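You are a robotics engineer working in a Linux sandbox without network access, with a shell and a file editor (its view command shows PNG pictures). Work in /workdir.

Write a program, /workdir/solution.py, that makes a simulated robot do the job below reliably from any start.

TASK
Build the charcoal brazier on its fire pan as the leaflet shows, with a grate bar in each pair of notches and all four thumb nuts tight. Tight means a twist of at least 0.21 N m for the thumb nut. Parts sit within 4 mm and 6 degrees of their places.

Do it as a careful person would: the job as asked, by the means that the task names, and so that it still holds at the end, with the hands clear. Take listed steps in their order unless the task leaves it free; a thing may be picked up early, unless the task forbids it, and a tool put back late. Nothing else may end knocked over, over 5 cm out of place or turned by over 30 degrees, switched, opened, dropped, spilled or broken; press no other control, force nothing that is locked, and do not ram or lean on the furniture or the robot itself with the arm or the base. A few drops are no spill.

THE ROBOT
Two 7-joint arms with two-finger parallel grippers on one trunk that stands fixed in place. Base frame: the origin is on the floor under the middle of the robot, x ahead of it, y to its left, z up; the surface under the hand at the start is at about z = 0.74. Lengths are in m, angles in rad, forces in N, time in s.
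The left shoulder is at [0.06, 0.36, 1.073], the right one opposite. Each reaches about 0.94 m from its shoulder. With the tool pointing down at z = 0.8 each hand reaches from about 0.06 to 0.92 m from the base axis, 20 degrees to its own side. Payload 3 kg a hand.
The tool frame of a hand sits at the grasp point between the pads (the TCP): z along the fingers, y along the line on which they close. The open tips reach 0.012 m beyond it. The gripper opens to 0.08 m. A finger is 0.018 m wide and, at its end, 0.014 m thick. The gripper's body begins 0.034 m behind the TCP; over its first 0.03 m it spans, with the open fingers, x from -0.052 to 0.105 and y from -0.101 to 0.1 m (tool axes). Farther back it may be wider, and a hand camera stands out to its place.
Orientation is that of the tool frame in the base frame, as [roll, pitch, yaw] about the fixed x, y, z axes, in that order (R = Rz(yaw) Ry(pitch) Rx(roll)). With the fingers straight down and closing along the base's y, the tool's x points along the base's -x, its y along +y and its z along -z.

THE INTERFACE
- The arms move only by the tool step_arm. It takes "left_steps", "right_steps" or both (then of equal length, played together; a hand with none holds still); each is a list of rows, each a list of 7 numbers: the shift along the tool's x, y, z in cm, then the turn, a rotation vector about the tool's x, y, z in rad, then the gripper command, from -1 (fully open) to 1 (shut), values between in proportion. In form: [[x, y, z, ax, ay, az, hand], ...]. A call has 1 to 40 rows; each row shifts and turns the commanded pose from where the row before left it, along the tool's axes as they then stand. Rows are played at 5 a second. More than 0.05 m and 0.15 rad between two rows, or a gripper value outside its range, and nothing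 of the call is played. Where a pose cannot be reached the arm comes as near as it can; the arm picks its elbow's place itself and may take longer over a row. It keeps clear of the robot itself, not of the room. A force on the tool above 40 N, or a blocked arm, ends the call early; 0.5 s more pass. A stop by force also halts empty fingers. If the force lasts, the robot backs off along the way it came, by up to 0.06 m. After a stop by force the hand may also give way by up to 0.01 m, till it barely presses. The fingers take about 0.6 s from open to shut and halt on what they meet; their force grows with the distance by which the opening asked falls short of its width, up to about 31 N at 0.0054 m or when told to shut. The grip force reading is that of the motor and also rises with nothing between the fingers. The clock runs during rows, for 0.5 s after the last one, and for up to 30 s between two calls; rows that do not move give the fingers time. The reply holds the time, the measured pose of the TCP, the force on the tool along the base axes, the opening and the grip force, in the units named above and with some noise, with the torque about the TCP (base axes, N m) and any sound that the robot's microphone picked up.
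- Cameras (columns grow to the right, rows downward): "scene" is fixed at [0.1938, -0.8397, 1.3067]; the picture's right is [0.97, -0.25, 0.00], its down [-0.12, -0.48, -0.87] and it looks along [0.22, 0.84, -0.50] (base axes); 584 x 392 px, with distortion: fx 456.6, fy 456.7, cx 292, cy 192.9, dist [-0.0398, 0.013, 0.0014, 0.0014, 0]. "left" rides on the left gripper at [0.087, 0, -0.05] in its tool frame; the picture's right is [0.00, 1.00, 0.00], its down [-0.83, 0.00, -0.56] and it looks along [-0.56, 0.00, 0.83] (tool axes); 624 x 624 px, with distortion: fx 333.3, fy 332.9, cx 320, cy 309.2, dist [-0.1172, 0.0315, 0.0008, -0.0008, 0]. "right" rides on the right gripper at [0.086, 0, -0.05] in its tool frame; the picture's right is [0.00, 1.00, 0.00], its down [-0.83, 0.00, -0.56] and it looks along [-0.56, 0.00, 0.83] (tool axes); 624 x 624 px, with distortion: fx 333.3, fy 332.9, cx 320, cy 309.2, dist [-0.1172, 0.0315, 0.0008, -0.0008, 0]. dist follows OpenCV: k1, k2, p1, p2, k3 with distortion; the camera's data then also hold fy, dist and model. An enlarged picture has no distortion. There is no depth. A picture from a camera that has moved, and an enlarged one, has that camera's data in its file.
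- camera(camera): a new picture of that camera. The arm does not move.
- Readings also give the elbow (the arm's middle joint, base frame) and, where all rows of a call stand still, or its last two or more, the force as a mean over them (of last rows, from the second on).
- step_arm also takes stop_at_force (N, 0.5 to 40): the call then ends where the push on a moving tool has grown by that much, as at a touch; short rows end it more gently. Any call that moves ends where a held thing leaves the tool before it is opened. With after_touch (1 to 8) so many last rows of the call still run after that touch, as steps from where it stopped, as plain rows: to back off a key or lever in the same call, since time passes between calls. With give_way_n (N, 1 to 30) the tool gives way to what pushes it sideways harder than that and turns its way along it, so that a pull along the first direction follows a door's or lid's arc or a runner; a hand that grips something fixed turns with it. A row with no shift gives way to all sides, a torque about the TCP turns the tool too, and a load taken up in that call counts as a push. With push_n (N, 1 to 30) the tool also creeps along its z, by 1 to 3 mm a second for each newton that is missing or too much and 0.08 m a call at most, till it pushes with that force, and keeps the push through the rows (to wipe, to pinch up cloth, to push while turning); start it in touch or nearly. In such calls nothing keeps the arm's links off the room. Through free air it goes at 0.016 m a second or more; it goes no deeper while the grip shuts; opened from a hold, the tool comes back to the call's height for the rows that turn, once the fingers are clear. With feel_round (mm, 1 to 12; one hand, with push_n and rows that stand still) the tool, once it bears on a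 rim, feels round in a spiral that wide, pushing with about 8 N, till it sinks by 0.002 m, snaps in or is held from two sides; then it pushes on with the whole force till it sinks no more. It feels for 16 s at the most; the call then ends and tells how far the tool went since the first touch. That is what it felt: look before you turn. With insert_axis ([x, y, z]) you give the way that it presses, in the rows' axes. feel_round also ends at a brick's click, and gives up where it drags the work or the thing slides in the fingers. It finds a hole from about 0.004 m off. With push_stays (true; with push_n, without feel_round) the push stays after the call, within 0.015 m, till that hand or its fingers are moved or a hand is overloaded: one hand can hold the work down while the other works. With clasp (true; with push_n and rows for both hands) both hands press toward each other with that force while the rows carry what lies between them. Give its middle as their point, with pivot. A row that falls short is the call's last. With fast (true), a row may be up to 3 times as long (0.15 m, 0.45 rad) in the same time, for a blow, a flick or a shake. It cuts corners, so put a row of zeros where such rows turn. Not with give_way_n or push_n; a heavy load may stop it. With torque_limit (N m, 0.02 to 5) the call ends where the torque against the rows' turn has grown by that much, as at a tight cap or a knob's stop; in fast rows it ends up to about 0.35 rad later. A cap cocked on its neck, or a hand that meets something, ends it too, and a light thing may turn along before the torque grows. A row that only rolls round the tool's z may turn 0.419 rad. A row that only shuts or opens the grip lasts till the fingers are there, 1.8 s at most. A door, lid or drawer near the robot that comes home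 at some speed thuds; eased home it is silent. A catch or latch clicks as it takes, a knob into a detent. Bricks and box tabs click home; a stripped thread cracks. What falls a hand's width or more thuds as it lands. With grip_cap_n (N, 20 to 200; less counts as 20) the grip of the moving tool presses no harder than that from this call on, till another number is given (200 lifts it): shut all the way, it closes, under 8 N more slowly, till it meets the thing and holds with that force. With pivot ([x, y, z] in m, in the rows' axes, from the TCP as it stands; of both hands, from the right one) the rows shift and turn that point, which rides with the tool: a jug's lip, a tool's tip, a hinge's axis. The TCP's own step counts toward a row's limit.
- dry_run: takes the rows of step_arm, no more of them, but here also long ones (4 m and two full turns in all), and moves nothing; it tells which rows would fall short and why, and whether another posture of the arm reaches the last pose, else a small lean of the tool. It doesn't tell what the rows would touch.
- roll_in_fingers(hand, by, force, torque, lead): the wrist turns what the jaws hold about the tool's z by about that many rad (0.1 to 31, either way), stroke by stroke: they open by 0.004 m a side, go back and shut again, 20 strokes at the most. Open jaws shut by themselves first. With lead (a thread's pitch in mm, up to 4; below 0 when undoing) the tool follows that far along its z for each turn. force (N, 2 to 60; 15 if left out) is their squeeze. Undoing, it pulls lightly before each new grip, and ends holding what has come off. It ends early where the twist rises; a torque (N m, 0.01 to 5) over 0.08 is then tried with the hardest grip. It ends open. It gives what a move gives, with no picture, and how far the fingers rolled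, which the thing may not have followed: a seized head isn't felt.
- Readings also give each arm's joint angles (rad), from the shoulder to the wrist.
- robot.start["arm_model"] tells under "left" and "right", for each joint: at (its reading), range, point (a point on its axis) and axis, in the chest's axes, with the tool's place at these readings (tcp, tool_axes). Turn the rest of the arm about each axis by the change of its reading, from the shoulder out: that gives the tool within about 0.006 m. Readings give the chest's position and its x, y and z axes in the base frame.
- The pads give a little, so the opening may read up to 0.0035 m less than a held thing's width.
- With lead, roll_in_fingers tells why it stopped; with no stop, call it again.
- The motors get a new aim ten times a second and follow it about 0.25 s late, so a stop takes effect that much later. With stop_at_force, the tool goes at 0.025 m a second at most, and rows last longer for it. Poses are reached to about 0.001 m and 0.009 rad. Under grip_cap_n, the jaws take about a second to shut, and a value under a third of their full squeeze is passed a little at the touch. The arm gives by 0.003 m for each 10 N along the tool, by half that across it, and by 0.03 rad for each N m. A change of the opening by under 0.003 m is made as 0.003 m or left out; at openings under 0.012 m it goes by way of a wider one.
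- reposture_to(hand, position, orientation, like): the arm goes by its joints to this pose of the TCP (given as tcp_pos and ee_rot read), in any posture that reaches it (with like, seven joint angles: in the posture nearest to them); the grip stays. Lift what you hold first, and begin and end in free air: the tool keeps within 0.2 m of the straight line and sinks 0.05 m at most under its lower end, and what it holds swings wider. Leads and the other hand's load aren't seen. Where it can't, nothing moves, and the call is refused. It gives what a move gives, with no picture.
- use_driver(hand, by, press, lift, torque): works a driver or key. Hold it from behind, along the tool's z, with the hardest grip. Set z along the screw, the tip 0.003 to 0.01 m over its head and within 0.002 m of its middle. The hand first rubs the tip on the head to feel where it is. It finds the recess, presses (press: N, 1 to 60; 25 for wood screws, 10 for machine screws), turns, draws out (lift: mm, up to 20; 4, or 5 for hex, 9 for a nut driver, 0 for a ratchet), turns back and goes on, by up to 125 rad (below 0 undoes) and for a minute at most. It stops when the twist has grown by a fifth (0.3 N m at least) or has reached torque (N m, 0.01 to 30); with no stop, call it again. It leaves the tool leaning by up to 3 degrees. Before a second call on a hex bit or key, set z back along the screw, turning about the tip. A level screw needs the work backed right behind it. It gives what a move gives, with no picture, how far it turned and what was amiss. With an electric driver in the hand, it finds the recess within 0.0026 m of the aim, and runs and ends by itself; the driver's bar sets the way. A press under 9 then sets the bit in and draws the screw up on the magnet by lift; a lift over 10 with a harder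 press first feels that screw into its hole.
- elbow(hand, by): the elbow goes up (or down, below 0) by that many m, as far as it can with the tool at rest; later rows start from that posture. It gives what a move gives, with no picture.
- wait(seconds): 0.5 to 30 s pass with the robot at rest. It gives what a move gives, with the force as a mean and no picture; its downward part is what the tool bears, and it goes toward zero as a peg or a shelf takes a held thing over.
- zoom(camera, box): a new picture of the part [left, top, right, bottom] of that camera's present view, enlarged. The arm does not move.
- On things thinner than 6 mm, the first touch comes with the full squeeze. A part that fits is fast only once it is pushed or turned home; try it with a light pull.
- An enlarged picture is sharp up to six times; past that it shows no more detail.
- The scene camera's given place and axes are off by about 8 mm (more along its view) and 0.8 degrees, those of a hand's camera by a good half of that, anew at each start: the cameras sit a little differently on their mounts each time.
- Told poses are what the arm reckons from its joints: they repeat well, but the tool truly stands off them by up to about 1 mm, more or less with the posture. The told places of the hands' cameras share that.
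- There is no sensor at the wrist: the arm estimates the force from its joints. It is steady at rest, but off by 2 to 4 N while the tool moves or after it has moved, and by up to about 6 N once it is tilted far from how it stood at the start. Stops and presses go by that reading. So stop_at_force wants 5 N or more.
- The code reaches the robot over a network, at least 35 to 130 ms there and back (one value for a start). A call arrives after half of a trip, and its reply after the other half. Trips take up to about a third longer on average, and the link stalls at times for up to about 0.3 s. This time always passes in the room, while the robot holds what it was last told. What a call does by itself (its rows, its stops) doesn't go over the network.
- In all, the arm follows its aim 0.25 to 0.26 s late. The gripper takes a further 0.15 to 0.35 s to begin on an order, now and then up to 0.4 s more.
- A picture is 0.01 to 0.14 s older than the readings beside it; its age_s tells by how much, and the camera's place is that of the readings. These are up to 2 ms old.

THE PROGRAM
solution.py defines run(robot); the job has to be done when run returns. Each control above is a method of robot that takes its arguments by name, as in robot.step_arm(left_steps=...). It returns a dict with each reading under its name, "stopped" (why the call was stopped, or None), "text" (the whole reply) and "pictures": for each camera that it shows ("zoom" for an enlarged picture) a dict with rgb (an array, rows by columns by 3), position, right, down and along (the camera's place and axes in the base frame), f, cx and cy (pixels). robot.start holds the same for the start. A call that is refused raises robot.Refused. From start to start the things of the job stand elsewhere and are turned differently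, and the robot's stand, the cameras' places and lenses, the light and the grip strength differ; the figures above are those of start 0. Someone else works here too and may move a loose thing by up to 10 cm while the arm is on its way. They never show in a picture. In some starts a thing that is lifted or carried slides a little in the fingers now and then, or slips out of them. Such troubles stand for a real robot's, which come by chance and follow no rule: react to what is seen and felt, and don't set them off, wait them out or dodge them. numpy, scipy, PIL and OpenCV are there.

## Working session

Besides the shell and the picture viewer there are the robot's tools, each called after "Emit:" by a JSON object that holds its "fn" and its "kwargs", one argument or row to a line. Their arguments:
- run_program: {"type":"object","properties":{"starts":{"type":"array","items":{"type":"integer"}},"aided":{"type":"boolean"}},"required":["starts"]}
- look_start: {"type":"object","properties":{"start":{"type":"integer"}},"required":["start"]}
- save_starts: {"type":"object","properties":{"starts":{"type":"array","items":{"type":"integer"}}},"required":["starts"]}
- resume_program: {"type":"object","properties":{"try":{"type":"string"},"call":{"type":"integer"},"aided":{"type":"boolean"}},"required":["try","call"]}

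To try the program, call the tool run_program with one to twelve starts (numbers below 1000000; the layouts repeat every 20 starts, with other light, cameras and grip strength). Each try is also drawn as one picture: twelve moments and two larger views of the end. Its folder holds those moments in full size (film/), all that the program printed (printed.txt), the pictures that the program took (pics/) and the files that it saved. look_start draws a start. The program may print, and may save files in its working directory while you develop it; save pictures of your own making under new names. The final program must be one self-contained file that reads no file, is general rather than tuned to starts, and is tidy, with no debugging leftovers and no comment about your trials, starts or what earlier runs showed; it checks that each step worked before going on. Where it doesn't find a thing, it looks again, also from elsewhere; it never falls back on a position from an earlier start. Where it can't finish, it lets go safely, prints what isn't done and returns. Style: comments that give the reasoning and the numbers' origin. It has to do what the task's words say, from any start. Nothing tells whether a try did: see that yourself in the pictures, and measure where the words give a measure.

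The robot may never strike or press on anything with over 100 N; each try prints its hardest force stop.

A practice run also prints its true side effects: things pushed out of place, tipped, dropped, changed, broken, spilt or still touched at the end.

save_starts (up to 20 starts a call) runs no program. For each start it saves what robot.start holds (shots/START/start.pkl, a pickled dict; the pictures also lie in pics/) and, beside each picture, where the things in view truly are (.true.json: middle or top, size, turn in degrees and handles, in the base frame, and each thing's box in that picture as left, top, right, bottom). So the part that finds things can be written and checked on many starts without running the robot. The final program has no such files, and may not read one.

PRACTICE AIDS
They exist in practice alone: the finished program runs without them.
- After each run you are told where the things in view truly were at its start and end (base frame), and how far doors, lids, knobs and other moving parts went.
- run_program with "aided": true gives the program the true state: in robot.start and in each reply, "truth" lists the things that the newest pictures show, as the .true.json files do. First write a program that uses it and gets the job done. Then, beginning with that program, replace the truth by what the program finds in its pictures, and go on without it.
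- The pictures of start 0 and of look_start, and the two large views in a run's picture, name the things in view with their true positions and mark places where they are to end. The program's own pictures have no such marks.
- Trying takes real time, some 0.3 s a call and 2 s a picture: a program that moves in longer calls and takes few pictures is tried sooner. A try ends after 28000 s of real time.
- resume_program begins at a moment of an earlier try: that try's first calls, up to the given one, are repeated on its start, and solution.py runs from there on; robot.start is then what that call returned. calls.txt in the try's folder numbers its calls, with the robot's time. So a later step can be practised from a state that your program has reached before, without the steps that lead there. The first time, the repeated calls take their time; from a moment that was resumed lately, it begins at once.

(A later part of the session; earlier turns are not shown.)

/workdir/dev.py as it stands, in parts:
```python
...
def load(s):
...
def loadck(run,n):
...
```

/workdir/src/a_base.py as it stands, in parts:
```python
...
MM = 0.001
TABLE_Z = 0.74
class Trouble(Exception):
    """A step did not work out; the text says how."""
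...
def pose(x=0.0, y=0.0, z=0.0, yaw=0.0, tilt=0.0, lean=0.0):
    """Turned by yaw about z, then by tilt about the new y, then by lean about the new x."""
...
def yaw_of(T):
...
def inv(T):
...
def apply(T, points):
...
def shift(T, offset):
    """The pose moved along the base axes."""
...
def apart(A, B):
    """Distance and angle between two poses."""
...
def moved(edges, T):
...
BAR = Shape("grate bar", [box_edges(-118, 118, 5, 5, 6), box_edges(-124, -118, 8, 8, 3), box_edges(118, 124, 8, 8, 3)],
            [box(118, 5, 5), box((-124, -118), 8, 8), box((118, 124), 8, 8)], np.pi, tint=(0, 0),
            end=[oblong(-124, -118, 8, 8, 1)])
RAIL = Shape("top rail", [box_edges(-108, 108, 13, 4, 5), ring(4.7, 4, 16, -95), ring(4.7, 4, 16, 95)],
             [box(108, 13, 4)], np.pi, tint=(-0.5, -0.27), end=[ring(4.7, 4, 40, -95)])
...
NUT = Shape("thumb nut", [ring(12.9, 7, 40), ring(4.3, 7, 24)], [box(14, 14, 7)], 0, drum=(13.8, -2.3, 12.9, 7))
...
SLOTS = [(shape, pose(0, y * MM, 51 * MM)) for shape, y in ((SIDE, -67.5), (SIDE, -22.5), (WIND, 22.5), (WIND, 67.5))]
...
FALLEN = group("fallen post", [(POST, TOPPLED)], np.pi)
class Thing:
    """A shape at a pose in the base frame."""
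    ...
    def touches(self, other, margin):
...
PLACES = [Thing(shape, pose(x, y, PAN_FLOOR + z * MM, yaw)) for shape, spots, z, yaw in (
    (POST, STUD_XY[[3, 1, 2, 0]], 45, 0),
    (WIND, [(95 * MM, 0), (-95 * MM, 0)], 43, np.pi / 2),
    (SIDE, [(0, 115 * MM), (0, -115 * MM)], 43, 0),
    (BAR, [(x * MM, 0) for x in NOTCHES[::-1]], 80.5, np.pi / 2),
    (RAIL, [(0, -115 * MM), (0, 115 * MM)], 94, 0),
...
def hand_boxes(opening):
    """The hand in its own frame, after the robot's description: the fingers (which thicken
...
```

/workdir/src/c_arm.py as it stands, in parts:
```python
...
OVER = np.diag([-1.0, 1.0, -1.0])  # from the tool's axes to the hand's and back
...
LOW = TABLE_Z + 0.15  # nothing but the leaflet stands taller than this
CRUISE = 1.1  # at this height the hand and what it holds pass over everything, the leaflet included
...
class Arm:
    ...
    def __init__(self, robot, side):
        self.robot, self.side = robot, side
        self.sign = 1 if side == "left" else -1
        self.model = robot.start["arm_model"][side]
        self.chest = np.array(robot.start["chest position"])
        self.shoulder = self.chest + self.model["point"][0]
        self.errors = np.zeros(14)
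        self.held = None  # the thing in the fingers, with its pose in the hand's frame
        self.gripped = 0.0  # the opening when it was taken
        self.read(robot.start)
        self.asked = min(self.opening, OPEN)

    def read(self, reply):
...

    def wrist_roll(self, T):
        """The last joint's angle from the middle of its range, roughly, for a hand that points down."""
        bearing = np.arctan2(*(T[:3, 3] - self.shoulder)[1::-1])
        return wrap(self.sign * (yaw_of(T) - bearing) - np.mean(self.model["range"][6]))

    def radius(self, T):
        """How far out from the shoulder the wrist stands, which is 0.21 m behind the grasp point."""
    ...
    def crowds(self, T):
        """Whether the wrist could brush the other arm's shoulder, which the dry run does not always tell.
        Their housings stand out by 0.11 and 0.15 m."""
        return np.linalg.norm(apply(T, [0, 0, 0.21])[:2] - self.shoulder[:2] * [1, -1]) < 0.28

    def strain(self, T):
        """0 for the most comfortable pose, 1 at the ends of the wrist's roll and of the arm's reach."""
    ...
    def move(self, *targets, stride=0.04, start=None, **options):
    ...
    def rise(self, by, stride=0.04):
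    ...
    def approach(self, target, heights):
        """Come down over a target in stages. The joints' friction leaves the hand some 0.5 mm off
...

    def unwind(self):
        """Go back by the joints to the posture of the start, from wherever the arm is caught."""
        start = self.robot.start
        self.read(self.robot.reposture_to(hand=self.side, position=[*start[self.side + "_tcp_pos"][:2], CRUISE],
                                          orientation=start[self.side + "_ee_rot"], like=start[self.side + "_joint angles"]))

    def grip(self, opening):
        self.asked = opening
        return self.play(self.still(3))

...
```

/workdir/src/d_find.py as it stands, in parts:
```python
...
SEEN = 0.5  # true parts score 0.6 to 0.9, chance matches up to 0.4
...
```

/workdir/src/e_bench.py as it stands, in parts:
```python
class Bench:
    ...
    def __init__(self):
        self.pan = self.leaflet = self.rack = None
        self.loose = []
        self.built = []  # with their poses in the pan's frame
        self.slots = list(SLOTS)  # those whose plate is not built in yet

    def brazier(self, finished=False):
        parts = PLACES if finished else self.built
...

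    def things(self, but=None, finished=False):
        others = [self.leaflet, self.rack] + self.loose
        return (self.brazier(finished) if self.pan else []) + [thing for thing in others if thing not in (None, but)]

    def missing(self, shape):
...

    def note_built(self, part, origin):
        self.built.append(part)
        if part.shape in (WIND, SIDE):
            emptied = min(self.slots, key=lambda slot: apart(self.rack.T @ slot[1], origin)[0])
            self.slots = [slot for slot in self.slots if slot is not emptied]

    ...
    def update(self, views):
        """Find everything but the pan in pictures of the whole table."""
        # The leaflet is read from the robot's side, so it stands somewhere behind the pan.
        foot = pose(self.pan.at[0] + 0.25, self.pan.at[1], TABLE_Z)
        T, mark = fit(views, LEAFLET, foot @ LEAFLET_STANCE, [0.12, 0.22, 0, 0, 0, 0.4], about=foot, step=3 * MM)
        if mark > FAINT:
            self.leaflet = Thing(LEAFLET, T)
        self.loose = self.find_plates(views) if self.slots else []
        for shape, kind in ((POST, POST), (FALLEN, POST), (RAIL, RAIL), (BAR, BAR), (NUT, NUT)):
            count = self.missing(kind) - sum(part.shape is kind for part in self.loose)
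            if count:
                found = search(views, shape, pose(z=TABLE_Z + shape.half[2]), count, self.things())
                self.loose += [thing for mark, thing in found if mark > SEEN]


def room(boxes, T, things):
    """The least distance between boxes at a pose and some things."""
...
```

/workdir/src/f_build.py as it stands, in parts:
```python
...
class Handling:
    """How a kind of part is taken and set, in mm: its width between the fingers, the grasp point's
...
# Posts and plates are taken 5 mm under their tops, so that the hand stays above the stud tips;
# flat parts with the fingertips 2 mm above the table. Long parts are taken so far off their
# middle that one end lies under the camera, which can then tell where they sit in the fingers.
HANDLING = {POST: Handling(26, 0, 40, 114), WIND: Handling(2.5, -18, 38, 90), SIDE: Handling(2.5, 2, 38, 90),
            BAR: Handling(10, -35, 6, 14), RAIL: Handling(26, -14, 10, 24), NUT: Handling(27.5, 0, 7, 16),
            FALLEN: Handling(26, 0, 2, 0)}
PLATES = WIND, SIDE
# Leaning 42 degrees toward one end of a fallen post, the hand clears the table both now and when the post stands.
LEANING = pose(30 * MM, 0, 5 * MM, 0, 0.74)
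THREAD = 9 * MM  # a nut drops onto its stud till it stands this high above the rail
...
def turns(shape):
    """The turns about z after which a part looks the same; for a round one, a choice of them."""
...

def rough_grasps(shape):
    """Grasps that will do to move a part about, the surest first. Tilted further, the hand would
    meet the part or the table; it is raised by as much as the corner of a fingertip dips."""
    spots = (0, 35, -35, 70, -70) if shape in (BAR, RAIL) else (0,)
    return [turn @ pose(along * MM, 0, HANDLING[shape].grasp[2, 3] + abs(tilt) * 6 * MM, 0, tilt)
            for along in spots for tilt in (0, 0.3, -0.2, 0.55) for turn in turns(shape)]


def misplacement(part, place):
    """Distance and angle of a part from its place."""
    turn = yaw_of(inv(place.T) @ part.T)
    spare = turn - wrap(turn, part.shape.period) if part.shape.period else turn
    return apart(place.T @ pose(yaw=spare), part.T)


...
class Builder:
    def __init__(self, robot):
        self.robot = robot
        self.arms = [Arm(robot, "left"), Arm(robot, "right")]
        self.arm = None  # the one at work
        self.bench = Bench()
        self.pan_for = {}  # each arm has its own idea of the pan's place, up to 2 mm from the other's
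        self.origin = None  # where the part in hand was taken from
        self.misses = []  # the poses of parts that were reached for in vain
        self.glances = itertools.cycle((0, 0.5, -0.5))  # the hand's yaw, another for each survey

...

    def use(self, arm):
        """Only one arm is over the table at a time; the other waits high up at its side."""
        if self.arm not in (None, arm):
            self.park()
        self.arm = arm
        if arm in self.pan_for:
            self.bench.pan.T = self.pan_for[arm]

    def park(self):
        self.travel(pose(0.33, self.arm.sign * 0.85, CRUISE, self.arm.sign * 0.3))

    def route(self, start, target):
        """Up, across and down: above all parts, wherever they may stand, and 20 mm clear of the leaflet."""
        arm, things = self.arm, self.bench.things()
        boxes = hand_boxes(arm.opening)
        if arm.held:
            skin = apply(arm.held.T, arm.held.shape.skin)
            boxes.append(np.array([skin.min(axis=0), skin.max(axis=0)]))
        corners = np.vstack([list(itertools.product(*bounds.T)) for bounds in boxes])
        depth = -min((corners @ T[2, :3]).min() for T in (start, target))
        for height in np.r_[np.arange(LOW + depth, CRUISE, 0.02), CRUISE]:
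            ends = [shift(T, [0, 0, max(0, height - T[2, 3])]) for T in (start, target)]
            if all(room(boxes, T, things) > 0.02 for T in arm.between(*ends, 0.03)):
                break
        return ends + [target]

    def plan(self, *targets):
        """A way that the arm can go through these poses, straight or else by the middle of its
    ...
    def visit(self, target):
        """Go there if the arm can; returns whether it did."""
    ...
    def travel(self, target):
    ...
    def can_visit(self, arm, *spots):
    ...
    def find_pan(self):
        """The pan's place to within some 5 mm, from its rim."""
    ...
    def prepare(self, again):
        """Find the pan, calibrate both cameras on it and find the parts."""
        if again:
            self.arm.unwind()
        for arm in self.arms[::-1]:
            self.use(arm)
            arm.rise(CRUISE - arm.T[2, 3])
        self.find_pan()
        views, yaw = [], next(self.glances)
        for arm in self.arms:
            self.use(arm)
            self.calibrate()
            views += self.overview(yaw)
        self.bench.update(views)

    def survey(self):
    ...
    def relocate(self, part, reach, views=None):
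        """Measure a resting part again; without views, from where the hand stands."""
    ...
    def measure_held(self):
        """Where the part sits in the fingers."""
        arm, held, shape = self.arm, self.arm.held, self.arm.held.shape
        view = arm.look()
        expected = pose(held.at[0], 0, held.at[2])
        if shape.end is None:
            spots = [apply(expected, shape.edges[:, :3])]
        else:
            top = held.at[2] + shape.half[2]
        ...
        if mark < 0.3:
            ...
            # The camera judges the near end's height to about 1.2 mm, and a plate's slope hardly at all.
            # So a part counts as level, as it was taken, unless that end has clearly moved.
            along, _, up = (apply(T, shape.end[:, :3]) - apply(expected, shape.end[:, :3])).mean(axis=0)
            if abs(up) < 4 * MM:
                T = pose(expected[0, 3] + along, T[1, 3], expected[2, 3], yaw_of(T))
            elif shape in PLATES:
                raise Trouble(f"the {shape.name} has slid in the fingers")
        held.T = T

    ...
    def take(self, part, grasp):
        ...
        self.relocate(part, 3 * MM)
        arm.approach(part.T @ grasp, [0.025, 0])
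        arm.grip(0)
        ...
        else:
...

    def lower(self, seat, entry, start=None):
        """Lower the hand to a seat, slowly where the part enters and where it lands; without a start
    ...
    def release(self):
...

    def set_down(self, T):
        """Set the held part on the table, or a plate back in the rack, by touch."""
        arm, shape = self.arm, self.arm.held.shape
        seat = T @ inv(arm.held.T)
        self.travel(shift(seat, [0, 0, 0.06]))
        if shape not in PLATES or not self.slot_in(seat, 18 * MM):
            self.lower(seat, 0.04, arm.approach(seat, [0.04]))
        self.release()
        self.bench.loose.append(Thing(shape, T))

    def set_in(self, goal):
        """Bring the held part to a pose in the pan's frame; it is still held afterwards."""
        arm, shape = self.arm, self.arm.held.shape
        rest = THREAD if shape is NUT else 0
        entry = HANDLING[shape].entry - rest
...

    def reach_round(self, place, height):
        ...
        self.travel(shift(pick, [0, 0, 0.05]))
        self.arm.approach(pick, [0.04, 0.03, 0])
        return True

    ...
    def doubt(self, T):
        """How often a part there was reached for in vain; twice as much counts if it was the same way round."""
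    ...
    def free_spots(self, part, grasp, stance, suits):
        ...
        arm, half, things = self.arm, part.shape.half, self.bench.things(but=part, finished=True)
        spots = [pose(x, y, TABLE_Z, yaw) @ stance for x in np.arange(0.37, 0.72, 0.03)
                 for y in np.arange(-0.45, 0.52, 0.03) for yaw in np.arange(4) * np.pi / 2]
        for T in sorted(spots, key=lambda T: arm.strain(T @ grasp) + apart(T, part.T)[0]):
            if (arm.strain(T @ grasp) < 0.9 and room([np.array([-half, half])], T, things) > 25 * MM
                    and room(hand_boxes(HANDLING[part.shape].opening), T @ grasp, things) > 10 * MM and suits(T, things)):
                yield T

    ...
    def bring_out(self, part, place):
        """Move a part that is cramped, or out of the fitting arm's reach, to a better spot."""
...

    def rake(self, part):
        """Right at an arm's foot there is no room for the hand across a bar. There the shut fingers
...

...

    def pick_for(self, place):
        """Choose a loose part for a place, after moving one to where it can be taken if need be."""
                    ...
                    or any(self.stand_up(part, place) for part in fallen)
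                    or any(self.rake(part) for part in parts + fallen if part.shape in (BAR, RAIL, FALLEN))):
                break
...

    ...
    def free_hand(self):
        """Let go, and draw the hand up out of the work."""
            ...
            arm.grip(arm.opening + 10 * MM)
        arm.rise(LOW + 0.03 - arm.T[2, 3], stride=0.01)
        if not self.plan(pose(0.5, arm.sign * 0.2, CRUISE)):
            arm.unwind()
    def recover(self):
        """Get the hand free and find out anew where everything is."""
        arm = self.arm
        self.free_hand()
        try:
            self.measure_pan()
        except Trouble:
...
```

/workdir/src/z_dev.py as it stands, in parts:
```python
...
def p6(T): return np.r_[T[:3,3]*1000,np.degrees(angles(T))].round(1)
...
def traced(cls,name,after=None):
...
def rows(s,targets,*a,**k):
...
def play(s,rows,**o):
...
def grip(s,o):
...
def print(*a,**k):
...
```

```bash
cd /workdir && cat src/z_dev.py src/z_run1.py src/z_exp.py; cat lg.sh; cat dev.py; ls runs tmp | head -120
```

```text
# ---- development hooks
import re, pickle, time, os, sys, traceback
import warnings; warnings.simplefilter('ignore')
np.set_printoptions(precision=4, suppress=True, linewidth=200)
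_gf=[0]; _log=open('dbg.txt','w'); _n=[0]; _B=[None]; _calls=[0]
_p0=print
def dbg(*a): _p0(f'[{_calls[0]}]',*a,file=_log,flush=True)
def p6(T): return np.r_[T[:3,3]*1000,np.degrees(angles(T))].round(1)
def dump(view): return dict(view.__dict__, arm=view.arm.side, fields={})
_fit=fit
def fit(views,shape,T,freedom,screens=(),about=None,step=MM):
    R,m=_fit(views,shape,T,freedom,screens,about,step)
    who=sys._getframe(1).f_code.co_name
    quiet=who in ('sight_stud','fit_held')
    if who=='sight_stud' and sys._getframe(2).f_code.co_name!='calibrate': _marks.append(round(m,2))
    if who not in ('search','update','fit_held') and not (who=='sight_stud' and sys._getframe(2).f_code.co_name=='calibrate'):
        _n[0]+=1; A=T if about is None else about
        if not quiet: dbg(f'  fit#{_n[0]}',who,shape.name,f'{m:.2f}',p6(inv(A)@R@inv(T)@A))
        ims=[]
        for v in views[:3]:
            im=((v.rgb/255.)**0.75*255).astype(np.uint8); e=v.edges_of(shape,R,screens)
            for u,w in v.project(apply(R,e[:,:3])): cv2.circle(im,(int(u*16),int(w*16)),16,(0,255,255),-1,cv2.LINE_AA,4)
            ims.append(im)
        cv2.imwrite(f'fit{_n[0]:03d}.jpg',np.hstack(ims)[:,:,::-1])
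        if m<0.6 or who=='inspect': pickle.dump(([dump(v) for v in views],shape.name,T,freedom,[(s.shape.name,s.T) for s in screens],about,step,R,m),open(f'fit{_n[0]:03d}.pkl','wb'))
    return R,m
class Spy:
    def __init__(s,r): s.r=r; s.start=r.start; s.Refused=r.Refused
    def __getattr__(s,k):
        f=getattr(s.r,k)
        def g(**kw):
            r=f(**kw); _calls[0]+=1
            if k=='step_arm' and _B[0] and _B[0].arm: _gf[0]=r.get(_B[0].arm.side+'_grasp_force')
            if k=='dry_run':
                if 'every row' not in r['text']: dbg('  dry',sys._getframe(4).f_code.co_name,re.sub(r' hand would fall short| \(1 is at the shoulder\)','',r['text'])[:130])
            elif k not in ('camera','zoom'):
                a=_B[0].arm.side if _B[0] and _B[0].arm else 'left'
                if (r['stopped'] and 'changed by as much' not in r['stopped']) or k not in ('step_arm','wait') or 'push_n' in kw or 'sound' in r['text'] or 'short' in r['text'] or 'leant' in r['text'] or 'heard' in r['text']:
                    t=' '.join(l for l in r['text'].split('\n') if not l.startswith(('left_','right_','chest','time_s')))
                    t=re.sub(r'(left|right) joints allow a turn[^\]]*\]','',t).replace("the force on the tool changed by as much as was asked; the commanded pose now lies on the row's line, as far along as the tool got",'FORCE')
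                    dbg('  ',k,a,'p',np.array(r[a+'_tcp_pos']),'F',r[a+'_contact_force'],'w',r[a+'_width'],'|',t[:330])
            if r.get('truth') and k=='camera':
                _B[0].truth=r['truth']; a=_B[0].arm
                if a and a.held:
                    c=[t for t in r['truth'] if t['name'].split()[-1]==a.held.shape.name.split()[-1] and np.linalg.norm(t['centre']-a.T[:3,3])<0.08]
                    if c: dbg('  true in hand',(apply(inv(a.told),c[0]['centre'])*1000).round(1),'tilt',c[0].get('tilt'))
            return r
        return g
def traced(cls,name,after=None):
    f=getattr(cls,name)
    def g(s,*a,**k):
        t0=time.process_time()
        try: r=f(s,*a,**k)
        except Trouble as e: dbg(name,'TROUBLE',e); raise
        dbg(name,*(after(s,r,*a) if after else ()),f'{time.process_time()-t0:.0f}s')
        return r
    setattr(cls,name,g)
traced(Builder,'calibrate',lambda s,r:(s.arm.side,p6(s.bench.pan.T),(s.arm.errors*1000).round(1)))
traced(Bench,'update',lambda s,r,v:([(t.shape.name[:7],*(t.at[:2]*1000).round().astype(int).tolist()) for t in s.loose],))
traced(Builder,'take',lambda s,r,p,g:(s.arm.side,p.shape.name,p6(p.T)[[0,1,3]],'w',s.arm.opening,'g',_gf[0],'F',s.arm.force,'q',s.arm.joints.round(1)))
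_off=[]
def _lo(s,r,*a):
    o=list(_off); _off.clear(); return (round(r*1000,1),o,p6(inv(a[0])@s.arm.T),s.arm.force)
traced(Builder,'lower',_lo)
traced(Builder,'inspect',lambda s,r,*a:(r and p6(inv(a[0].T)@r.T),))
traced(Builder,'holds_fast',lambda s,r,*a:(r,))
traced(Builder,'shunt',lambda s,r,*a:(r,a[0].shape.name,p6(a[0].T)))
traced(Builder,'rake',lambda s,r,*a:(r,p6(a[0].T)))
traced(Builder,'set_down',lambda s,r,*a:(p6(a[0]),))
traced(Builder,'set_in')
traced(Builder,'probe',lambda s,r,*a:(r,round((s.arm.T[2,3]-a[0][2,3])*1000,1),s.arm.force))
traced(Builder,'stand_up',lambda s,r,*a:(r,p6(a[0].T)))
traced(Builder,'reach_round',lambda s,r,*a:(r,))
traced(Arm,'unwind')
traced(Builder,'pick_for')
traced(Builder,'find_pan',lambda s,r,*a:(p6(s.bench.pan.T),))

_rows=Arm.rows
def rows(s,targets,*a,**k):
    s.aim=targets[-1]; return _rows(s,targets,*a,**k)
Arm.rows=rows
_play=Arm.play
def play(s,rows,**o):
    r=_play(s,rows,**o)
    if VERBOSE and s.held and sys._getframe(2).f_code.co_name=='approach': _off.append(p6(inv(s.aim)@s.T)[:2].tolist())
    return r
Arm.play=play
VERBOSE=False
SHAPES={x.name:x for x in (POST,WIND,SIDE,BAR,RAIL,NUT,STUD,PAN,RACK,LEAFLET,FALLEN)}
def _th(t): return None if t is None else (t.shape.name,t.T)
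def _un(t): return None if t is None else Thing(SHAPES[t[0]],t[1])
def checkpoint(b):
    e=b.bench
    pickle.dump(dict(start={k:b.robot.start[k] for k in ('arm_model','chest position')},arms=[(a.errors,a.asked,b.pan_for.get(a)) for a in b.arms],arm=b.arms.index(b.arm),
      bench=([_th(t) for t in (e.pan,e.leaflet,e.rack)],[_th(t) for t in e.loose],[_th(t) for t in e.built],[i for i,x in enumerate(SLOTS) if any(x is y for y in e.slots)])),open(f'ck{_calls[0]}.pkl','wb'))
    dbg('checkpoint',len(e.built))
def resumed(robot):
    folder,call,*real=open('/workdir/resume.txt').read().replace('recover','').split(); _calls[0]=int((real or [call])[0])
    d=pickle.load(open(f'/workdir/runs/{folder}/ck{call}.pkl','rb'))
    spy=Spy(robot); spy.start={**robot.start,**d['start']}
    b=Builder(spy); _B[0]=b
    for a,(er,asked,pan) in zip(b.arms,d['arms']): a.errors,a.asked,b.pan_for[a]=er,asked,pan
    b.arm=b.arms[d['arm']]; e=b.bench; x,l,bu,sl=d['bench']
    e.pan,e.leaflet,e.rack=[_un(t) for t in x]; e.loose=[_un(t) for t in l]; e.built=[_un(t) for t in bu]; e.slots=[SLOTS[i] for i in sl]
    return b
def begin(robot):
    if robot.start['time_s']>1: return resumed(robot)
    b=Builder(Spy(robot)); _B[0]=b; b.persist(b.prepare); b.arm.read(b.robot.wait(seconds=0.5)); checkpoint(b); return b

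_marks=[]
def _pm(s,r,*a):
    m=list(_marks); _marks.clear(); return (p6(s.bench.pan.T)[[0,1,3]],m,f'#{_n[0]}')
traced(Builder,'measure_pan',_pm)
_fh=fit_held
def fit_held(views,shape,T,slide):
    R,m=_fh(views,shape,T,slide); _n[0]+=1
    dbg(f'  fit#{_n[0]} held',f'{m:.2f}',p6(T)[[0,2]],'->',p6(R))
    ims=[]
    for v in views:
        im=((v.rgb/255.)**0.75*255).astype(np.uint8); e=v.edges_of(shape,v.hand@R)
        for u,w in v.project(apply(v.hand@R,e[:,:3])): cv2.circle(im,(int(u*16),int(w*16)),16,(0,255,255),-1,cv2.LINE_AA,4)
        ims.append(im)
    cv2.imwrite(f'fit{_n[0]:03d}.jpg',np.hstack(ims)[:,:,::-1])
    pickle.dump(([dump(v) for v in views],shape.name,T,slide,[],None,None,R,m),open(f'fit{_n[0]:03d}.pkl','wb'))
    return R,m

_grip=Arm.grip
def grip(s,o):
    r=_grip(s,o); return r
_print=print
def print(*a,**k):
    if 'file' not in k: dbg('PRINT',*a)
    _print(*a,**k)
def run(robot):
    try:
        b=begin(robot)
        if robot.start['time_s']>1 and 'recover' in open('/workdir/resume.txt').read(): b.recover()
        if not b.bench.built: b.persist(b.make_room)
        for place in PLACES[len(b.bench.built):STOP]:
            if not b.persist(b.build_in,place): print('FAILED'); break
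            b.arm.read(b.robot.wait(seconds=0.5)); checkpoint(b)
        b.persist(b.withdraw); print('END',len(b.bench.built))
    except Exception: print(traceback.format_exc()[-900:])
STOP=18
def run(robot):
  try:
    b=begin(robot); L,R=b.arms
    def shot(n):
        cv2.imwrite(n+'.png',robot.camera(camera='scene')['pictures']['scene']['rgb'][:,:,::-1])
    def rep(a,T,like):
        t=T[:3,:3]@OVER
        r=a.read(b.robot.reposture_to(hand=a.side,position=T[:3,3].tolist(),orientation=Rotation.from_matrix(t).as_euler('xyz').tolist(),like=like))
        dbg('rep',a.side,a.joints,p6(a.told),r[a.side+'_elbow'])
    park=lambda a: rep(a,pose(0.23,a.sign*0.83,CRUISE,a.sign*1.2),[0,-0.4,-1.1,2.16,-0.38,1.19,0.27])
    ready=lambda a: rep(a,pose(0.5,a.sign*0.25,CRUISE),[0.25,0,0,2.1,0,1.0,0.25])
    b.arm.rise(CRUISE-b.arm.T[2,3])
    for a in sorted(b.arms,key=lambda a:a is not b.arm): park(a)
    Arm.crowds=lambda s,T:False
    b.arm=L; ready(L)
    for x,y in ((0.305,-0.275),(0.305,-0.34),(0.28,-0.30)):
      for yaw in (-np.pi/2,0,np.pi):
        T=pose(x,y,0.885,yaw)
        try: ok=b.visit(T)
        except Trouble as e: ok=str(e)
        dbg('visit',x,y,yaw,ok,L.joints,L.force)
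        if yaw==0: shot(f'near{y}')
    L.rise(CRUISE-L.T[2,3]); park(L); b.arm=R; ready(R)
    for tilt,x in ((0,0.36),(0.3,0.28)):
        R.asked=0.044
        b.travel(pose(x,-0.36,0.79,0,tilt))
        last=R.approach(pose(x,-0.36,0.7595,0,tilt),[0.02,0]); f0=R.force
        for z in np.arange(0.759,0.749,-0.0005):
            T=pose(x,-0.36,z,0,tilt); s=R.play(R.rows([T],0.01,start=last)+R.still(2)); last=T
            dbg('touch',tilt,round(z*1000,1),'told',p6(R.told)[2:],R.force-f0,s)
            if s or (R.force-f0)[2]>5: break
        dbg('grip',R.grip(0.02),R.force-f0,p6(R.told)[2]); dbg('grip',R.grip(0.044),R.force-f0,p6(R.told)[2])
        R.play(R.rows([shift(R.T,[0,0,0.03])],0.01)); dbg('rise',p6(R.told)[2])
  except Exception: print(traceback.format_exc()[-700:])
#!/bin/bash
# lg.sh run [from-call] [to-call] [width]
awk -v n=${2:-0} -v m=${3:-99999} '{c=$1; gsub(/[\[\]]/,"",c); if (c+0>=n && c+0<=m) print}' runs/$1/dbg.txt | grep -v "relocate\|fit#.* inspect\|update\|pick_for [0-9]\|set_in [0-9]\|checkpoint\|PRINT" | sed 's/  */ /g; s/\[ /[/g; s/ [0-9]*s$//; s/ q \[.*//; s/stopped in row . (.* hand): //; s/the force on the tool changed by.*/FORCE/; s/the [a-z]* tool went since the first touch/went/' | cut -c1-${4:-170}
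import glob, pickle, numpy as np, cv2, sys
np.set_printoptions(precision=4, suppress=True, linewidth=200)
exec(''.join(open(f).read() for f in sorted(glob.glob('src/[a-y]_*.py'))), globals())
from lv import mont
FLIPD=np.diag([-1.,1,-1])
class FakeArm:
    def __init__(s,l,errors=None):
        s.told=np.eye(4); s.told[:3,:3]=l['R']@FLIPD; s.told[:3,3]=l['p']; s.opening=l['w']; s.errors=np.zeros(13) if errors is None else errors
    def joint_axes(s): return np.zeros((7,6))
def draw(view,things,screens=(),col=(0,255,255),im=None):
    im=((view.rgb/255.)**0.75*255).astype(np.uint8) if im is None else im
    for t in things:
        e=view.edges_of(t.shape,t.T,[s for s in screens if s is not t])
        for u,v in view.project(apply(t.T,e[:,:3])): cv2.circle(im,(int(u*16),int(v*16)),12,col,-1,cv2.LINE_AA,4)
    return im
def undump(d):
    v=View.__new__(View); v.__dict__.update(d); v.fields={}; return v
def load(s):
    f=glob.glob(f'runs/009_start{s}/log.pkl')+glob.glob(f'runs/007_start{s}/log.pkl')
    o=pickle.load(open(f[0],'rb'))
    return [undump(d) for d in o['survey']], o
def ray(v,uv):
    p=cv2.undistortPoints(np.array([[uv]],float),np.array([[v.f[0],0,v.centre[0]],[0,v.f[1],v.centre[1]],[0,0,1]]),None if v.dist is None else np.array(v.dist))[0,0]
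    d=v.T[:3,:3]@np.r_[p,1]; return v.eye,d/np.linalg.norm(d)
def tri(obs):
    A=0;b=0
    for v,uv in obs:
        e,d=ray(v,uv); M=np.eye(3)-np.outer(d,d); A=A+M; b=b+M@e
    return np.linalg.solve(A,b)
def onz(v,uv,z):
    e,d=ray(v,uv); return e+d*(z-e[2])/d[2]
STARTS=[0,1,2,3,4,5,6,7,8,9,11,12,13,14]
SH={x.name:x for x in (POST,WIND,SIDE,BAR,RAIL,NUT,STUD,PAN,RACK,LEAFLET,FALLEN)}
def p6(T): return np.r_[T[:3,3]*1000,np.degrees(angles(T))].round(1)
def loadfit(run,n):
    V,name,T,fr,scr,about,step,R,m=pickle.load(open(f'runs/{run}/fit{n:03d}.pkl','rb'))
    return [undump(v) for v in V],SH[name],T,[Thing(SH[a],b) for a,b in scr],R
import json
def picview(run,name,errors=None):
    j=json.load(open(f'runs/{run}/pics/{name}.json')); j['rgb']=cv2.imread(f'runs/{run}/pics/{name}.png')[:,:,::-1].copy()
    class A: pass
    a=A(); a.opening=0.08; a.errors=np.zeros(14) if errors is None else np.r_[errors[:6],np.zeros(8)]; a.joint_axes=lambda:np.zeros((8,6))
    cam=np.eye(4); cam[:3,:3]=np.array([j[k] for k in ('right','down','along')]).T; cam[:3,3]=j['position']
    m=np.eye(4); m[:3,:3]=OVER@np.array([[0,1,0],[-.829,0,-.559],[-.559,0,.829]]).T; m[:3,3]=[-.087,0,.05]
    a.told=cam@inv(m); return View(j,a)
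def loadck(run,n):
    d=pickle.load(open(f'runs/{run}/ck{n}.pkl','rb')); e=Bench(); x,l,bu,sl=d['bench']; un=lambda t:None if t is None else Thing(SH[t[0]],t[1])
    e.pan,e.leaflet,e.rack=[un(t) for t in x]; e.loose=[un(t) for t in l]; e.built=[un(t) for t in bu]; e.slots=[SLOTS[i] for i in sl]
    return e,[a[0] for a in d['arms']]
runs:
002_start1
003_start1
004_start1
005_start1
006_start0
006_start1
006_start2
006_start3
006_start4
006_start5
006_start6
006_start7
006_start8
006_start9
007_start11
007_start12
008_start0
009_start0
009_start1
009_start13
009_start14
009_start2
009_start3
009_start4
009_start5
009_start6
009_start7
009_start8
009_start9
010_start2
010_start8
011_start2
012_start2
013_start2
014_start2
015_start2
016_start2
017_start2
018_start2
019_start2
020_start2
021_start2
022_start0
022_start1
022_start11
022_start12
022_start13
022_start3
022_start4
022_start6
023_start0
024_start6
025_start6
026_start0
026_start1
026_start11
026_start13
026_start14
026_start3
026_start4
026_start6
027_start4
028_start4

tmp:
a.jpg
a.png
a.txt
b.png
b.txt
ba.pkl
ba_first.pkl
det0.pkl
det1.pkl
det11.pkl
det2.pkl
det3.pkl
det4.pkl
h1.py
h2.py
h3.py
h4.py
h5.py
hand.png
m.png
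nut.py
rack.png
s11.png
scene0.png
scene1.png
slides.py
src_022
st.py
t1.py
t2.py
t3.py
t4.py
t5.py
```

```bash
cd /workdir && cp -r src tmp/src_026 && python3 - <<'EOF'
import re
def sub(f,a,b,n=1):
    s=open(f).read()
    assert s.count(a)>=1,(f,a)
    assert n!=1 or s.count(a)==1,(f,a,s.count(a))
    open(f,'w').write(s.replace(a,b))
c='src/c_arm.py'; f='src/f_build.py'; e='src/e_bench.py'
sub(c,'''        self.shoulder = self.chest + self.model["point"][0]
''','''        self.shoulder = self.chest + self.model["point"][0]
        self.home = pose(0.5, self.sign * 0.25, CRUISE)
''')
sub(c,'''    def wrist_roll(self, T):''','''    def levelled(self, T):
        """The pose to ask for so that the fingers truly stand at T's height. The joints tell that to 1 mm;
        the calibration is worse at it, since it cannot tell a low hand from a low camera."""
        return shift(T, [0, 0, self.T[2, 3] - self.told[2, 3]])

    def wrist_roll(self, T):''')
sub(c,'''        Their housings stand out by 0.11 and 0.15 m."""''','''        Their housings stand out by some 0.11 m each."""''')
sub(c,'''[1, -1]) < 0.28''','''[1, -1]) < 0.24''')
s=open(c).read()
i=s.index('    def unwind(self):'); j=s.index('    def grip(self')
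s=s[:i]+'''    def swing(self, T, joints):
        """Go by the joints to a pose high over the table, in the posture nearest to the given one."""
        turned = Rotation.from_matrix(T[:3, :3] @ OVER).as_euler("xyz").tolist()
        reply = self.read(self.robot.reposture_to(hand=self.side, position=T[:3, 3].tolist(), orientation=turned, like=joints))
        if reply["stopped"]:
            raise Trouble(f"the {self.side} arm was stopped as it swung round")

    def unwind(self):
        """Go home, with the elbow on top and the rolling joints near the middle of their ranges."""
        self.swing(self.home, [0.25, 0, 0, 2.1, 0, 1.0, 0.25])

    def park(self):
        """Turn the whole arm outward, so that its shoulder and elbow are out of the other arm's way."""
        self.swing(pose(0.23, self.sign * 0.83, CRUISE, self.sign * 1.2), [0, -0.4, -1.1, 2.16, -0.38, 1.19, 0.27])

'''+s[j:]
open(c,'w').write(s)

# bench
sub(e,'''        self.slots = list(SLOTS)  # those whose plate is not built in yet
''','''        self.slots = list(SLOTS)  # those whose plate is not built in yet
        self.ground = np.zeros((0, 2))  # two corners of the stretch of table on which things were seen to stand
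''')
sub(e,'''    def note_built(''','''    def bears(self, thing):
        """Whether the table is known to reach under a thing."""
        points = apply(thing.T, thing.shape.skin)[:, :2]
        return np.all((points > self.ground[0] - 0.01) & (points < self.ground[1] + 0.01))

    def note_built(''')
sub(e,'''                self.loose += [thing for mark, thing in found if mark > SEEN]
''','''                self.loose += [thing for mark, thing in found if mark > SEEN]
        points = np.vstack([self.ground] + [apply(thing.T, thing.shape.skin)[:, :2] for thing in self.loose + [self.pan]])
        self.ground = np.array([points.min(axis=0), points.max(axis=0)])
''')

# build
sub(f,'''# flat parts with the fingertips 2 mm above the table. Long parts are taken so far off their
# middle that one end lies under the camera, which can then tell where they sit in the fingers.''',
'''# flat parts with the fingertips some 3 mm above the table, where they would jam. Long parts are taken
# so far off their middle that one end lies under the camera, which can then tell where they sit in the fingers.''')
sub(f,'''BAR: Handling(10, -35, 6, 14), RAIL: Handling(26, -14, 10, 24), NUT: Handling(27.5, 0, 7, 16),
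            FALLEN: Handling(26, 0, 2, 0)}''','''BAR: Handling(10, -35, 7, 14), RAIL: Handling(26, -14, 10.5, 24), NUT: Handling(27.5, 0, 8, 16),
            FALLEN: Handling(26, 0, 3, 0)}''')
sub(f,'''LEANING = pose(30 * MM, 0, 5 * MM, 0, 0.74)''','''LEANING = pose(30 * MM, 0, 5.5 * MM, 0, 0.74)''')
s=open(f).read()
i=s.index('def rough_grasps('); j=s.index('def misplacement(')
s=s[:i]+'''def dip(tilt):
    """How much lower the corner of a fingertip comes when the hand is tilted."""
    return (12 * (np.cos(tilt) - 1) + 9 * abs(np.sin(tilt))) * MM


def rough_grasps(shape):
    """Grasps that will do to move a part about, the surest first. Tilted further, the hand would
    meet the part or the table."""
    spots = (0, 35, -35, 70, -70) if shape in (BAR, RAIL) else (0,)
    return [turn @ pose(along * MM, 0, HANDLING[shape].grasp[2, 3] + dip(tilt), 0, tilt)
            for along in spots for tilt in (0, 0.3, -0.2, 0.55) for turn in turns(shape)]


def strokes(part):
    """How the shut fingers can push a flat part over the table: straight along, or behind one end so that it
    swings about the other. Each comes as the motions that part and hand go through and the hand's possible starts."""
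    length, width, height = part.shape.half

    def finger(T, x, y, yaw, tilt):
        return T @ pose(x, y, 15 * MM + dip(tilt) - height, yaw, tilt)

    for T in [part.T @ turn for turn in turns(part.shape)]:
        for reach in (0.06, 0.09):
            yield ([T @ pose(way) @ inv(T) for way in np.linspace(0, reach, 8)],
                   [finger(T, -length - 21 * MM, aside * MM, quarters * np.pi / 2, tilt)
                    for tilt in (0, 0.52) for aside in (0, 5, -5) for quarters in range(4)])
        for swing, end in itertools.product((0.55, 0.4, 0.25, 0.12), (1, -1) if part.shape.period else ()):
            pivot = T @ pose(-end * length)
            yield ([pivot @ pose(yaw=end * angle) @ inv(pivot) for angle in np.linspace(0, swing, 8)],
                   [finger(T, end * share * length, -width - behind * MM, np.pi / 2, 0.52)
                    for behind in (10, 21) for share in (0.73, 0.52)])


'''+s[j:]
i=s.index('    def use(self, arm):'); j=s.index('    def route(')
s=s[:i]+'''    def use(self, arm):
        """Put an arm to work; the other waits at its side. A working arm's elbow drifts round to
        where it costs reach, so it is set right once the upper arm has rolled by 1 rad."""
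        if arm is not self.arm or abs(arm.joints[2]) > 1:
            self.climb()
            if arm is not self.arm:
                self.arm.park()
            self.arm = arm
            arm.unwind()
        if arm in self.pan_for:
            self.bench.pan.T = self.pan_for[arm]

    def climb(self):
        """Take the hand up to where the arm may swing by its joints."""
        if not self.visit(shift(self.arm.T, [0, 0, CRUISE - self.arm.T[2, 3]])):
            self.travel(self.arm.home)

'''+s[j:]
i=s.index('    def set_down(self'); j=s.index('    def set_in(')
s=s[:i]+'''    def set_down(self, T):
        """Set the held part on the table, or a plate back in the rack, by touch."""
        arm, shape = self.arm, self.arm.held.shape
        seat = T @ inv(arm.held.T)
        self.travel(shift(seat, [0, 0, 0.06]))
        # The rack's slots are 14 mm deep; a plate that lands beside its slot is tried a little to each side.
        for across in (0, 1.5, -1.5, 0) if shape in PLATES else (0,):
            aim = seat @ pose(0, across * MM)
            if self.lower(aim, 0.04, arm.approach(aim, [0.04])) < 8 * MM:
                break
        self.release()
        self.bench.loose.append(Thing(shape, T))

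'''+s[j:]
i=s.index('    def rake(self'); j=s.index('    def pick_for(')
s=s[:i]+'''    def leeway(self, part, grasps, things):
        """The most room that the hand has at any of these grasps that an arm can reach."""
        boxes, picks = hand_boxes(HANDLING[part.shape].opening), [part.T @ grasp for grasp in grasps]
        return max([0] + [room(boxes, T, things) for T in picks if any(arm.strain(T) < 1 for arm in self.arms)])

    def push(self, part):
        """Where a part lies hard by another or right at an arm's foot, the hand cannot get across it.
        Push it to where it lies better; returns whether there was a way."""
        things, boxes = self.bench.things(but=part), hand_boxes(4 * MM)

        def ease(motion):
            # Room counts up to 10 mm, the distance from an arm's foot up to 0.33 m.
            pushed = Thing(part.shape, motion @ part.T)
            return (20 * min(self.leeway(pushed, rough_grasps(part.shape), things), 10 * MM)
                    + min(0.33, *(arm.radius(pushed.T) for arm in self.arms)))

        def slides_freely(motions):
            gaps = [room(part.shape.boxes, motion @ part.T, things) for motion in motions]
            return min(gaps) > min(4 * MM, gaps[0] - MM) and self.bench.bears(Thing(part.shape, motions[-1] @ part.T))

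        now = ease(np.eye(4))
        choices = [(ease(motions[-1]), motions, starts) for motions, starts in strokes(part) if slides_freely(motions)]
        paths = [[motion @ start for motion in motions] for then, motions, starts in sorted(choices, key=lambda c: -c[0])
                 for start in starts if then > now + 0.01]
        for arm in sorted(self.arms, key=lambda arm: arm.radius(part.T)):
            for path in paths:
                if (arm.strain(path[0]) < 1.3 and room(boxes, path[0], [part]) > 3 * MM
                        and all(room(boxes, T, things) > 4 * MM for T in path) and self.can_visit(arm, path[0], path[-1])):
                    self.stroke(part, path)
                    return True
        return False

    def stroke(self, part, path):
        arm, before = self.arm, part.T
        arm.asked = 30 * MM
        self.travel(shift(path[0], [0, 0, 0.1]))
        self.relocate(part, 8 * MM)
        path = [arm.levelled(part.T @ inv(before) @ T) for T in path]
        arm.asked = 4 * MM
        arm.approach(path[0], [0.03, 0])
        # A stroke that is cut short still helps; the survey tells how much.
        arm.play(arm.rows(path[1:], 5 * MM), stop_at_force=12)
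        arm.move(shift(arm.T, [*(path[0] - path[-1])[:2, 3] / 10, 0.05]), stride=0.02)
        self.survey()

    def make_room(self, again):
        """Move away what the finished walls would keep the hand from."""
        if again:
            self.recover()
        for part in [part for part in self.bench.loose if part.shape in (BAR, RAIL, NUT) and self.doubt(part.T) < 3]:
            grasps = [turn @ HANDLING[part.shape].grasp for turn in turns(part.shape)]
            now, then = (self.leeway(part, grasps, self.bench.fixtures(finished)) for finished in (False, True))
            if then < 6 * MM and (then < now or part.touches(self.bench.pan, 0.1)):
                self.bring_out(part, next(place for place in PLACES if place.shape is part.shape))

'''+s[j:]
open(f,'w').write(s)
sub(f,'''any(self.rake(part) for part in parts + fallen if part.shape in (BAR, RAIL, FALLEN))):''','''any(self.push(part) for part in parts + fallen)):''')
sub(f,'''        self.arm = None  # the one at work''','''        self.arm = self.arms[1]  # the one at work''')
sub(f,'''            self.arm.unwind()
        for arm in self.arms[::-1]:
            self.use(arm)
            arm.rise(CRUISE - arm.T[2, 3])
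        self.find_pan()''','''            self.free_hand()
        self.use(self.arms[0])
        self.find_pan()''')
sub(f,'''            # So a part counts as level, as it was taken, unless that end has clearly moved.
''','''            # So a part counts as level, as it was taken, unless that end has clearly moved. Lengthwise the
            # camera is about as sure as the place where the part was taken, so a small difference is split.
''')
sub(f,'''                T = pose(expected[0, 3] + along, T[1, 3], expected[2, 3], yaw_of(T))
            elif shape in PLATES:
''','''                along -= np.clip(along / 2, -1.5 * MM, 1.5 * MM)
                T = pose(expected[0, 3] + along, T[1, 3], expected[2, 3], yaw_of(T))
            elif shape in PLATES:
                held.T = shift(held.T, [0, 0, up])
''')
sub(f,'''        arm.approach(part.T @ grasp, [0.025, 0])''','''        arm.approach(arm.levelled(part.T @ grasp), [0.025, 0])''')
sub(f,'''        self.arm.approach(pick, [0.04, 0.03, 0])''','''        self.arm.approach(self.arm.levelled(pick), [0.04, 0.03, 0])''')
sub(f,'''        spots = [pose(x, y, TABLE_Z, yaw) @ stance for x in np.arange(0.37, 0.72, 0.03)
                 for y in np.arange(-0.45, 0.52, 0.03) for yaw in np.arange(4) * np.pi / 2]
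        for T in sorted(spots, key=lambda T: arm.strain(T @ grasp) + apart(T, part.T)[0]):
            if (arm.strain(T @ grasp) < 0.9 and room([np.array([-half, half])], T, things) > 25 * MM
''','''        xs, ys = (np.arange(low, high, 0.03) for low, high in self.bench.ground.T)
        spots = [pose(x, y, TABLE_Z, yaw) @ stance for x in xs for y in ys for yaw in np.arange(4) * np.pi / 2]
        for T in sorted(spots, key=lambda T: arm.strain(T @ grasp) + apart(T, part.T)[0]):
            if (arm.strain(T @ grasp) < 0.9 and self.bench.bears(Thing(part.shape, T))
                    and room([np.array([-half, half])], T, things) > 25 * MM
''')
sub(f,'''        arm.rise(LOW + 0.03 - arm.T[2, 3], stride=0.01)
        if not self.plan(pose(0.5, arm.sign * 0.2, CRUISE)):''','''        arm.rise(LOW + 0.07 - arm.T[2, 3], stride=0.01)
        if not self.plan(arm.home):''')
sub(f,'''        self.free_hand()
        self.park()''','''        self.free_hand()
        self.climb()
        self.arm.park()''')
sub(e,'''    def things(self, but=None, finished=False):
        others = [self.leaflet, self.rack] + self.loose
        return (self.brazier(finished) if self.pan else []) + [thing for thing in others if thing not in (None, but)]
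''','''    def fixtures(self, finished=False):
        return (self.brazier(finished) if self.pan else []) + list(filter(None, (self.leaflet, self.rack)))

    def things(self, but=None, finished=False):
        return self.fixtures(finished) + [thing for thing in self.loose if thing is not but]
''')
z='src/z_dev.py'
sub(z,"traced(Builder,'rake',lambda s,r,*a:(r,p6(a[0].T)))","traced(Builder,'push',lambda s,r,*a:(r,p6(a[0].T)))\ntraced(Builder,'stroke',lambda s,r,*a:(p6(a[1][0]),p6(a[1][-1])))")
sub(z,"traced(Arm,'unwind')","traced(Arm,'unwind',lambda s,r:(s.side,))")
sub(z,"""      bench=([""","""      ground=e.ground,bench=([""")
sub(z,"""    return b
def begin""","""    P=np.vstack([apply(t.T,t.shape.skin)[:,:2] for t in e.loose+[e.pan]]); e.ground=d.get('ground',np.array([P.min(0),P.max(0)]))
    return b
def begin""")
sub(z,"or k not in ('step_arm','wait') or","or k not in ('step_arm','wait','reposture_to') or")
EOF
./build.sh "src/z_dev.py src/z_run1.py"; for r in 0 1 3 4 6 11 13 14; do ls runs/026_start$r/ck*.pkl | sed 's/.*ck//; s/.pkl//' | sort -n | tr '\n' ' '; echo; done; ls shots | head -30; ls shots/0
```

```text
1759 solution.py
132 197 238 306 373 434 495 556 617 814 881 
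136 217 258 299 342 403 
136 217 261 302 343 404 465 526 587 635 685 733 853 904 955 1001 1051 1100 1199 
121 164 328 391 432 493 554 615 676 726 774 822 965 1016 1067 
136 178 219 279 345 561 622 712 773 821 869 944 1044 1095 1148 1197 1242 1290 1466 
132 197 240 281 323 384 445 506 567 617 665 713 786 837 908 957 1007 1061 
136 222 263 304 346 407 470 531 595 643 691 767 885 936 1019 1069 1119 1170 
136 198 241 307 371 432 493 554 615 663 711 786 853 904 955 1002 1049 1097 1209 
0
1
10
11
12
13
14
15
16
17
18
19
2
3
4
5
6
7
8
9
pics
start.pkl
```

```bash
cd /workdir && python3 - <<'EOF'
f='src/f_build.py'; s=open(f).read()
a='''            now, then = (self.leeway(part, grasps, self.bench.fixtures(finished)) for finished in (False, True))
            if then < 6 * MM and (then < now or part.touches(self.bench.pan, 0.1)):
'''
b='''            if self.leeway(part, grasps, self.bench.fixtures(finished=True)) < 6 * MM:
'''
assert a in s; open(f,'w').write(s.replace(a,b))
EOF
cat > tmp/off.py <<'EOF'
from dev import *
import time
class R:
    Refused=Exception
    def __init__(s,n): s.start=pickle.load(open(f'shots/{n}/start.pkl','rb'))
def mk(run,ck,n):
    b=Builder(R(n)); b.bench,_=loadck(run,ck); e=b.bench
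    P=np.vstack([apply(t.T,t.shape.skin)[:,:2] for t in e.loose+[e.pan]]); e.ground=np.array([P.min(0),P.max(0)])
    def cv(arm,*sp): b.arm=arm; return all(arm.radius(T)>0.2 and arm.radius(T)<0.83 and not arm.crowds(T) for T in sp)
    b.can_visit=cv
    b.take=lambda p,g:(print('   take',b.arm.side,p.shape.name,p6(p.T),p6(g)),e.loose.remove(p),setattr(b,'sh',p.shape))
    b.set_down=lambda T:(print('   set',p6(T)),e.loose.append(Thing(b.sh,T)))
    b.stroke=lambda p,path:print('   stroke',b.arm.side,p6(p.T),p6(path[0]),p6(path[-1]))
    return b
if __name__=='__main__':
  for n,ck in ((0,132),(1,136),(3,136),(4,121),(6,136),(11,132),(13,136),(14,136)):
    b=mk(f'026_start{n}',ck,n); t=time.time(); print(n,b.bench.ground.ravel(),b.bench.pan.at); b.make_room(False); print('  t',round(time.time()-t,1))
EOF
cp tmp/off.py off.py; ./py off.py; grep update runs/026_start0/dbg.txt | tail -1
```

```text
0 [ 0.2086 -0.3837  0.5851  0.521 ] [0.3997 0.0593 0.74  ]
   take left thumb nut [247.5 -28.9 747.    0.    0.    0. ] [  0.    0.   10.1 180.   17.2   0. ]
   set [ 238.6 -113.7  747.    90.     0.     0. ]
  t 87.5
1 [ 0.27   -0.3779  0.7464  0.5502] [0.4507 0.1105 0.74  ]
   take right grate bar [291.6 426.1 748.   96.3   0.    0. ] [  0.    0.    9.9 180.   31.5   0. ]
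   set [ 630.  -377.9  748.   180.     0.     0. ]
   take left thumb nut [601.3 273.2 747.    0.    0.    0. ] [ 0.   0.   8.  67.5  0.   0. ]
   set [600.  372.1 747.  -90.    0.    0. ]
   take left thumb nut [601.1 119.6 747.    0.    0.    0. ] [0. 0. 8. 0. 0. 0.]
   set [600.  312.1 747.  -90.    0.    0. ]
  t 7.0
3 [ 0.2679 -0.4708  0.6883  0.5907] [0.4508 0.0604 0.74  ]
   take left grate bar [276.1 466.7 748.   89.9   0.    0. ] [0. 0. 7. 0. 0. 0.]
   set [507.9 579.2 748.    0.    0.    0. ]
   take left thumb nut [567.8 238.  747.    0.    0.    0. ] [ 0.  0.  8. 45.  0.  0.]
   set [627.9 279.2 747.  -90.    0.    0. ]
   take left thumb nut [598.4  26.5 747.    0.    0.    0. ] [0. 0. 8. 0. 0. 0.]
   set [627.9 369.2 747.    0.    0.    0. ]
  t 2.7
4 [ 0.2044 -0.2852  0.7404  0.6806] [0.3999 0.161  0.74  ]
  t 0.8
6 [ 0.2065 -0.5554  0.6483  0.4587] [ 0.4015 -0.0409  0.74  ]
   take left grate bar [284.  306.4 748.   88.4   0.    0. ] [  0.    0.    9.9 180.   31.5   0. ]
   set [266.5 254.6 748.   90.    0.    0. ]
  t 8.9
11 [ 0.2242 -0.4007  0.6153  0.5128] [0.3992 0.0605 0.74  ]
   take right thumb nut [ 262.  -234.5  747.     0.     0.     0. ] [0. 0. 8. 0. 0. 0.]
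   set [ 254.2 -130.7  747.    90.     0.     0. ]
   take left thumb nut [581.5 200.8 747.    0.    0.    0. ] [0. 0. 8. 0. 0. 0.]
   set [ 284.2 -190.7  747.   -90.     0.     0. ]
  t 61.4
13 [ 0.2281 -0.4424  0.6132  0.4705] [0.4007 0.0095 0.74  ]
   take left grate bar [244.2 258.5 748.   93.7   0.    0. ] [  0.    0.    9.1 180.   17.2   0. ]
   set [528.1 307.6 748.   90.    0.    0. ]
   take left thumb nut [ 249.4 -120.3  747.     0.     0.     0. ] [  0.    0.    9.5   0.  -11.5   0. ]
   set [468.1 457.6 747.  -90.    0.    0. ]
   take right thumb nut [580.3 105.7 747.    0.    0.    0. ] [ 0.   0.   8.  22.5  0.   0. ]
   set [ 588.1 -202.4  747.     0.     0.     0. ]
   take right thumb nut [ 557.  -130.7  747.     0.     0.     0. ] [ 0.   0.  10.1  0.  17.2  0. ]
   set [ 588.1 -352.4  747.     0.     0.     0. ]
  t 148.1
14 [ 0.2041 -0.4534  0.6356  0.4968] [0.3997 0.009  0.74  ]
   take left grate bar [298.  372.6 748.   88.1   0.    0. ] [  0.   0.   7. 180.   0.   0.]
   set [504.1 476.6 748.  180.    0.    0. ]
   take left thumb nut [551.9  76.6 747.    0.    0.    0. ] [  0.    0.    8.  157.5   0.    0. ]
   set [594.1 146.6 747.  180.    0.    0. ]
  t 44.9
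[1186] update [('top rai', 512, 368), ('top rai', 442, 330), ('grate b', 392, 362), ('grate b', 370, 401), ('thumb n', 335, -142), ('thumb n', 570, 219), ('thumb n', 571, 33), ('thumb n', 640, -122)] 12s
```

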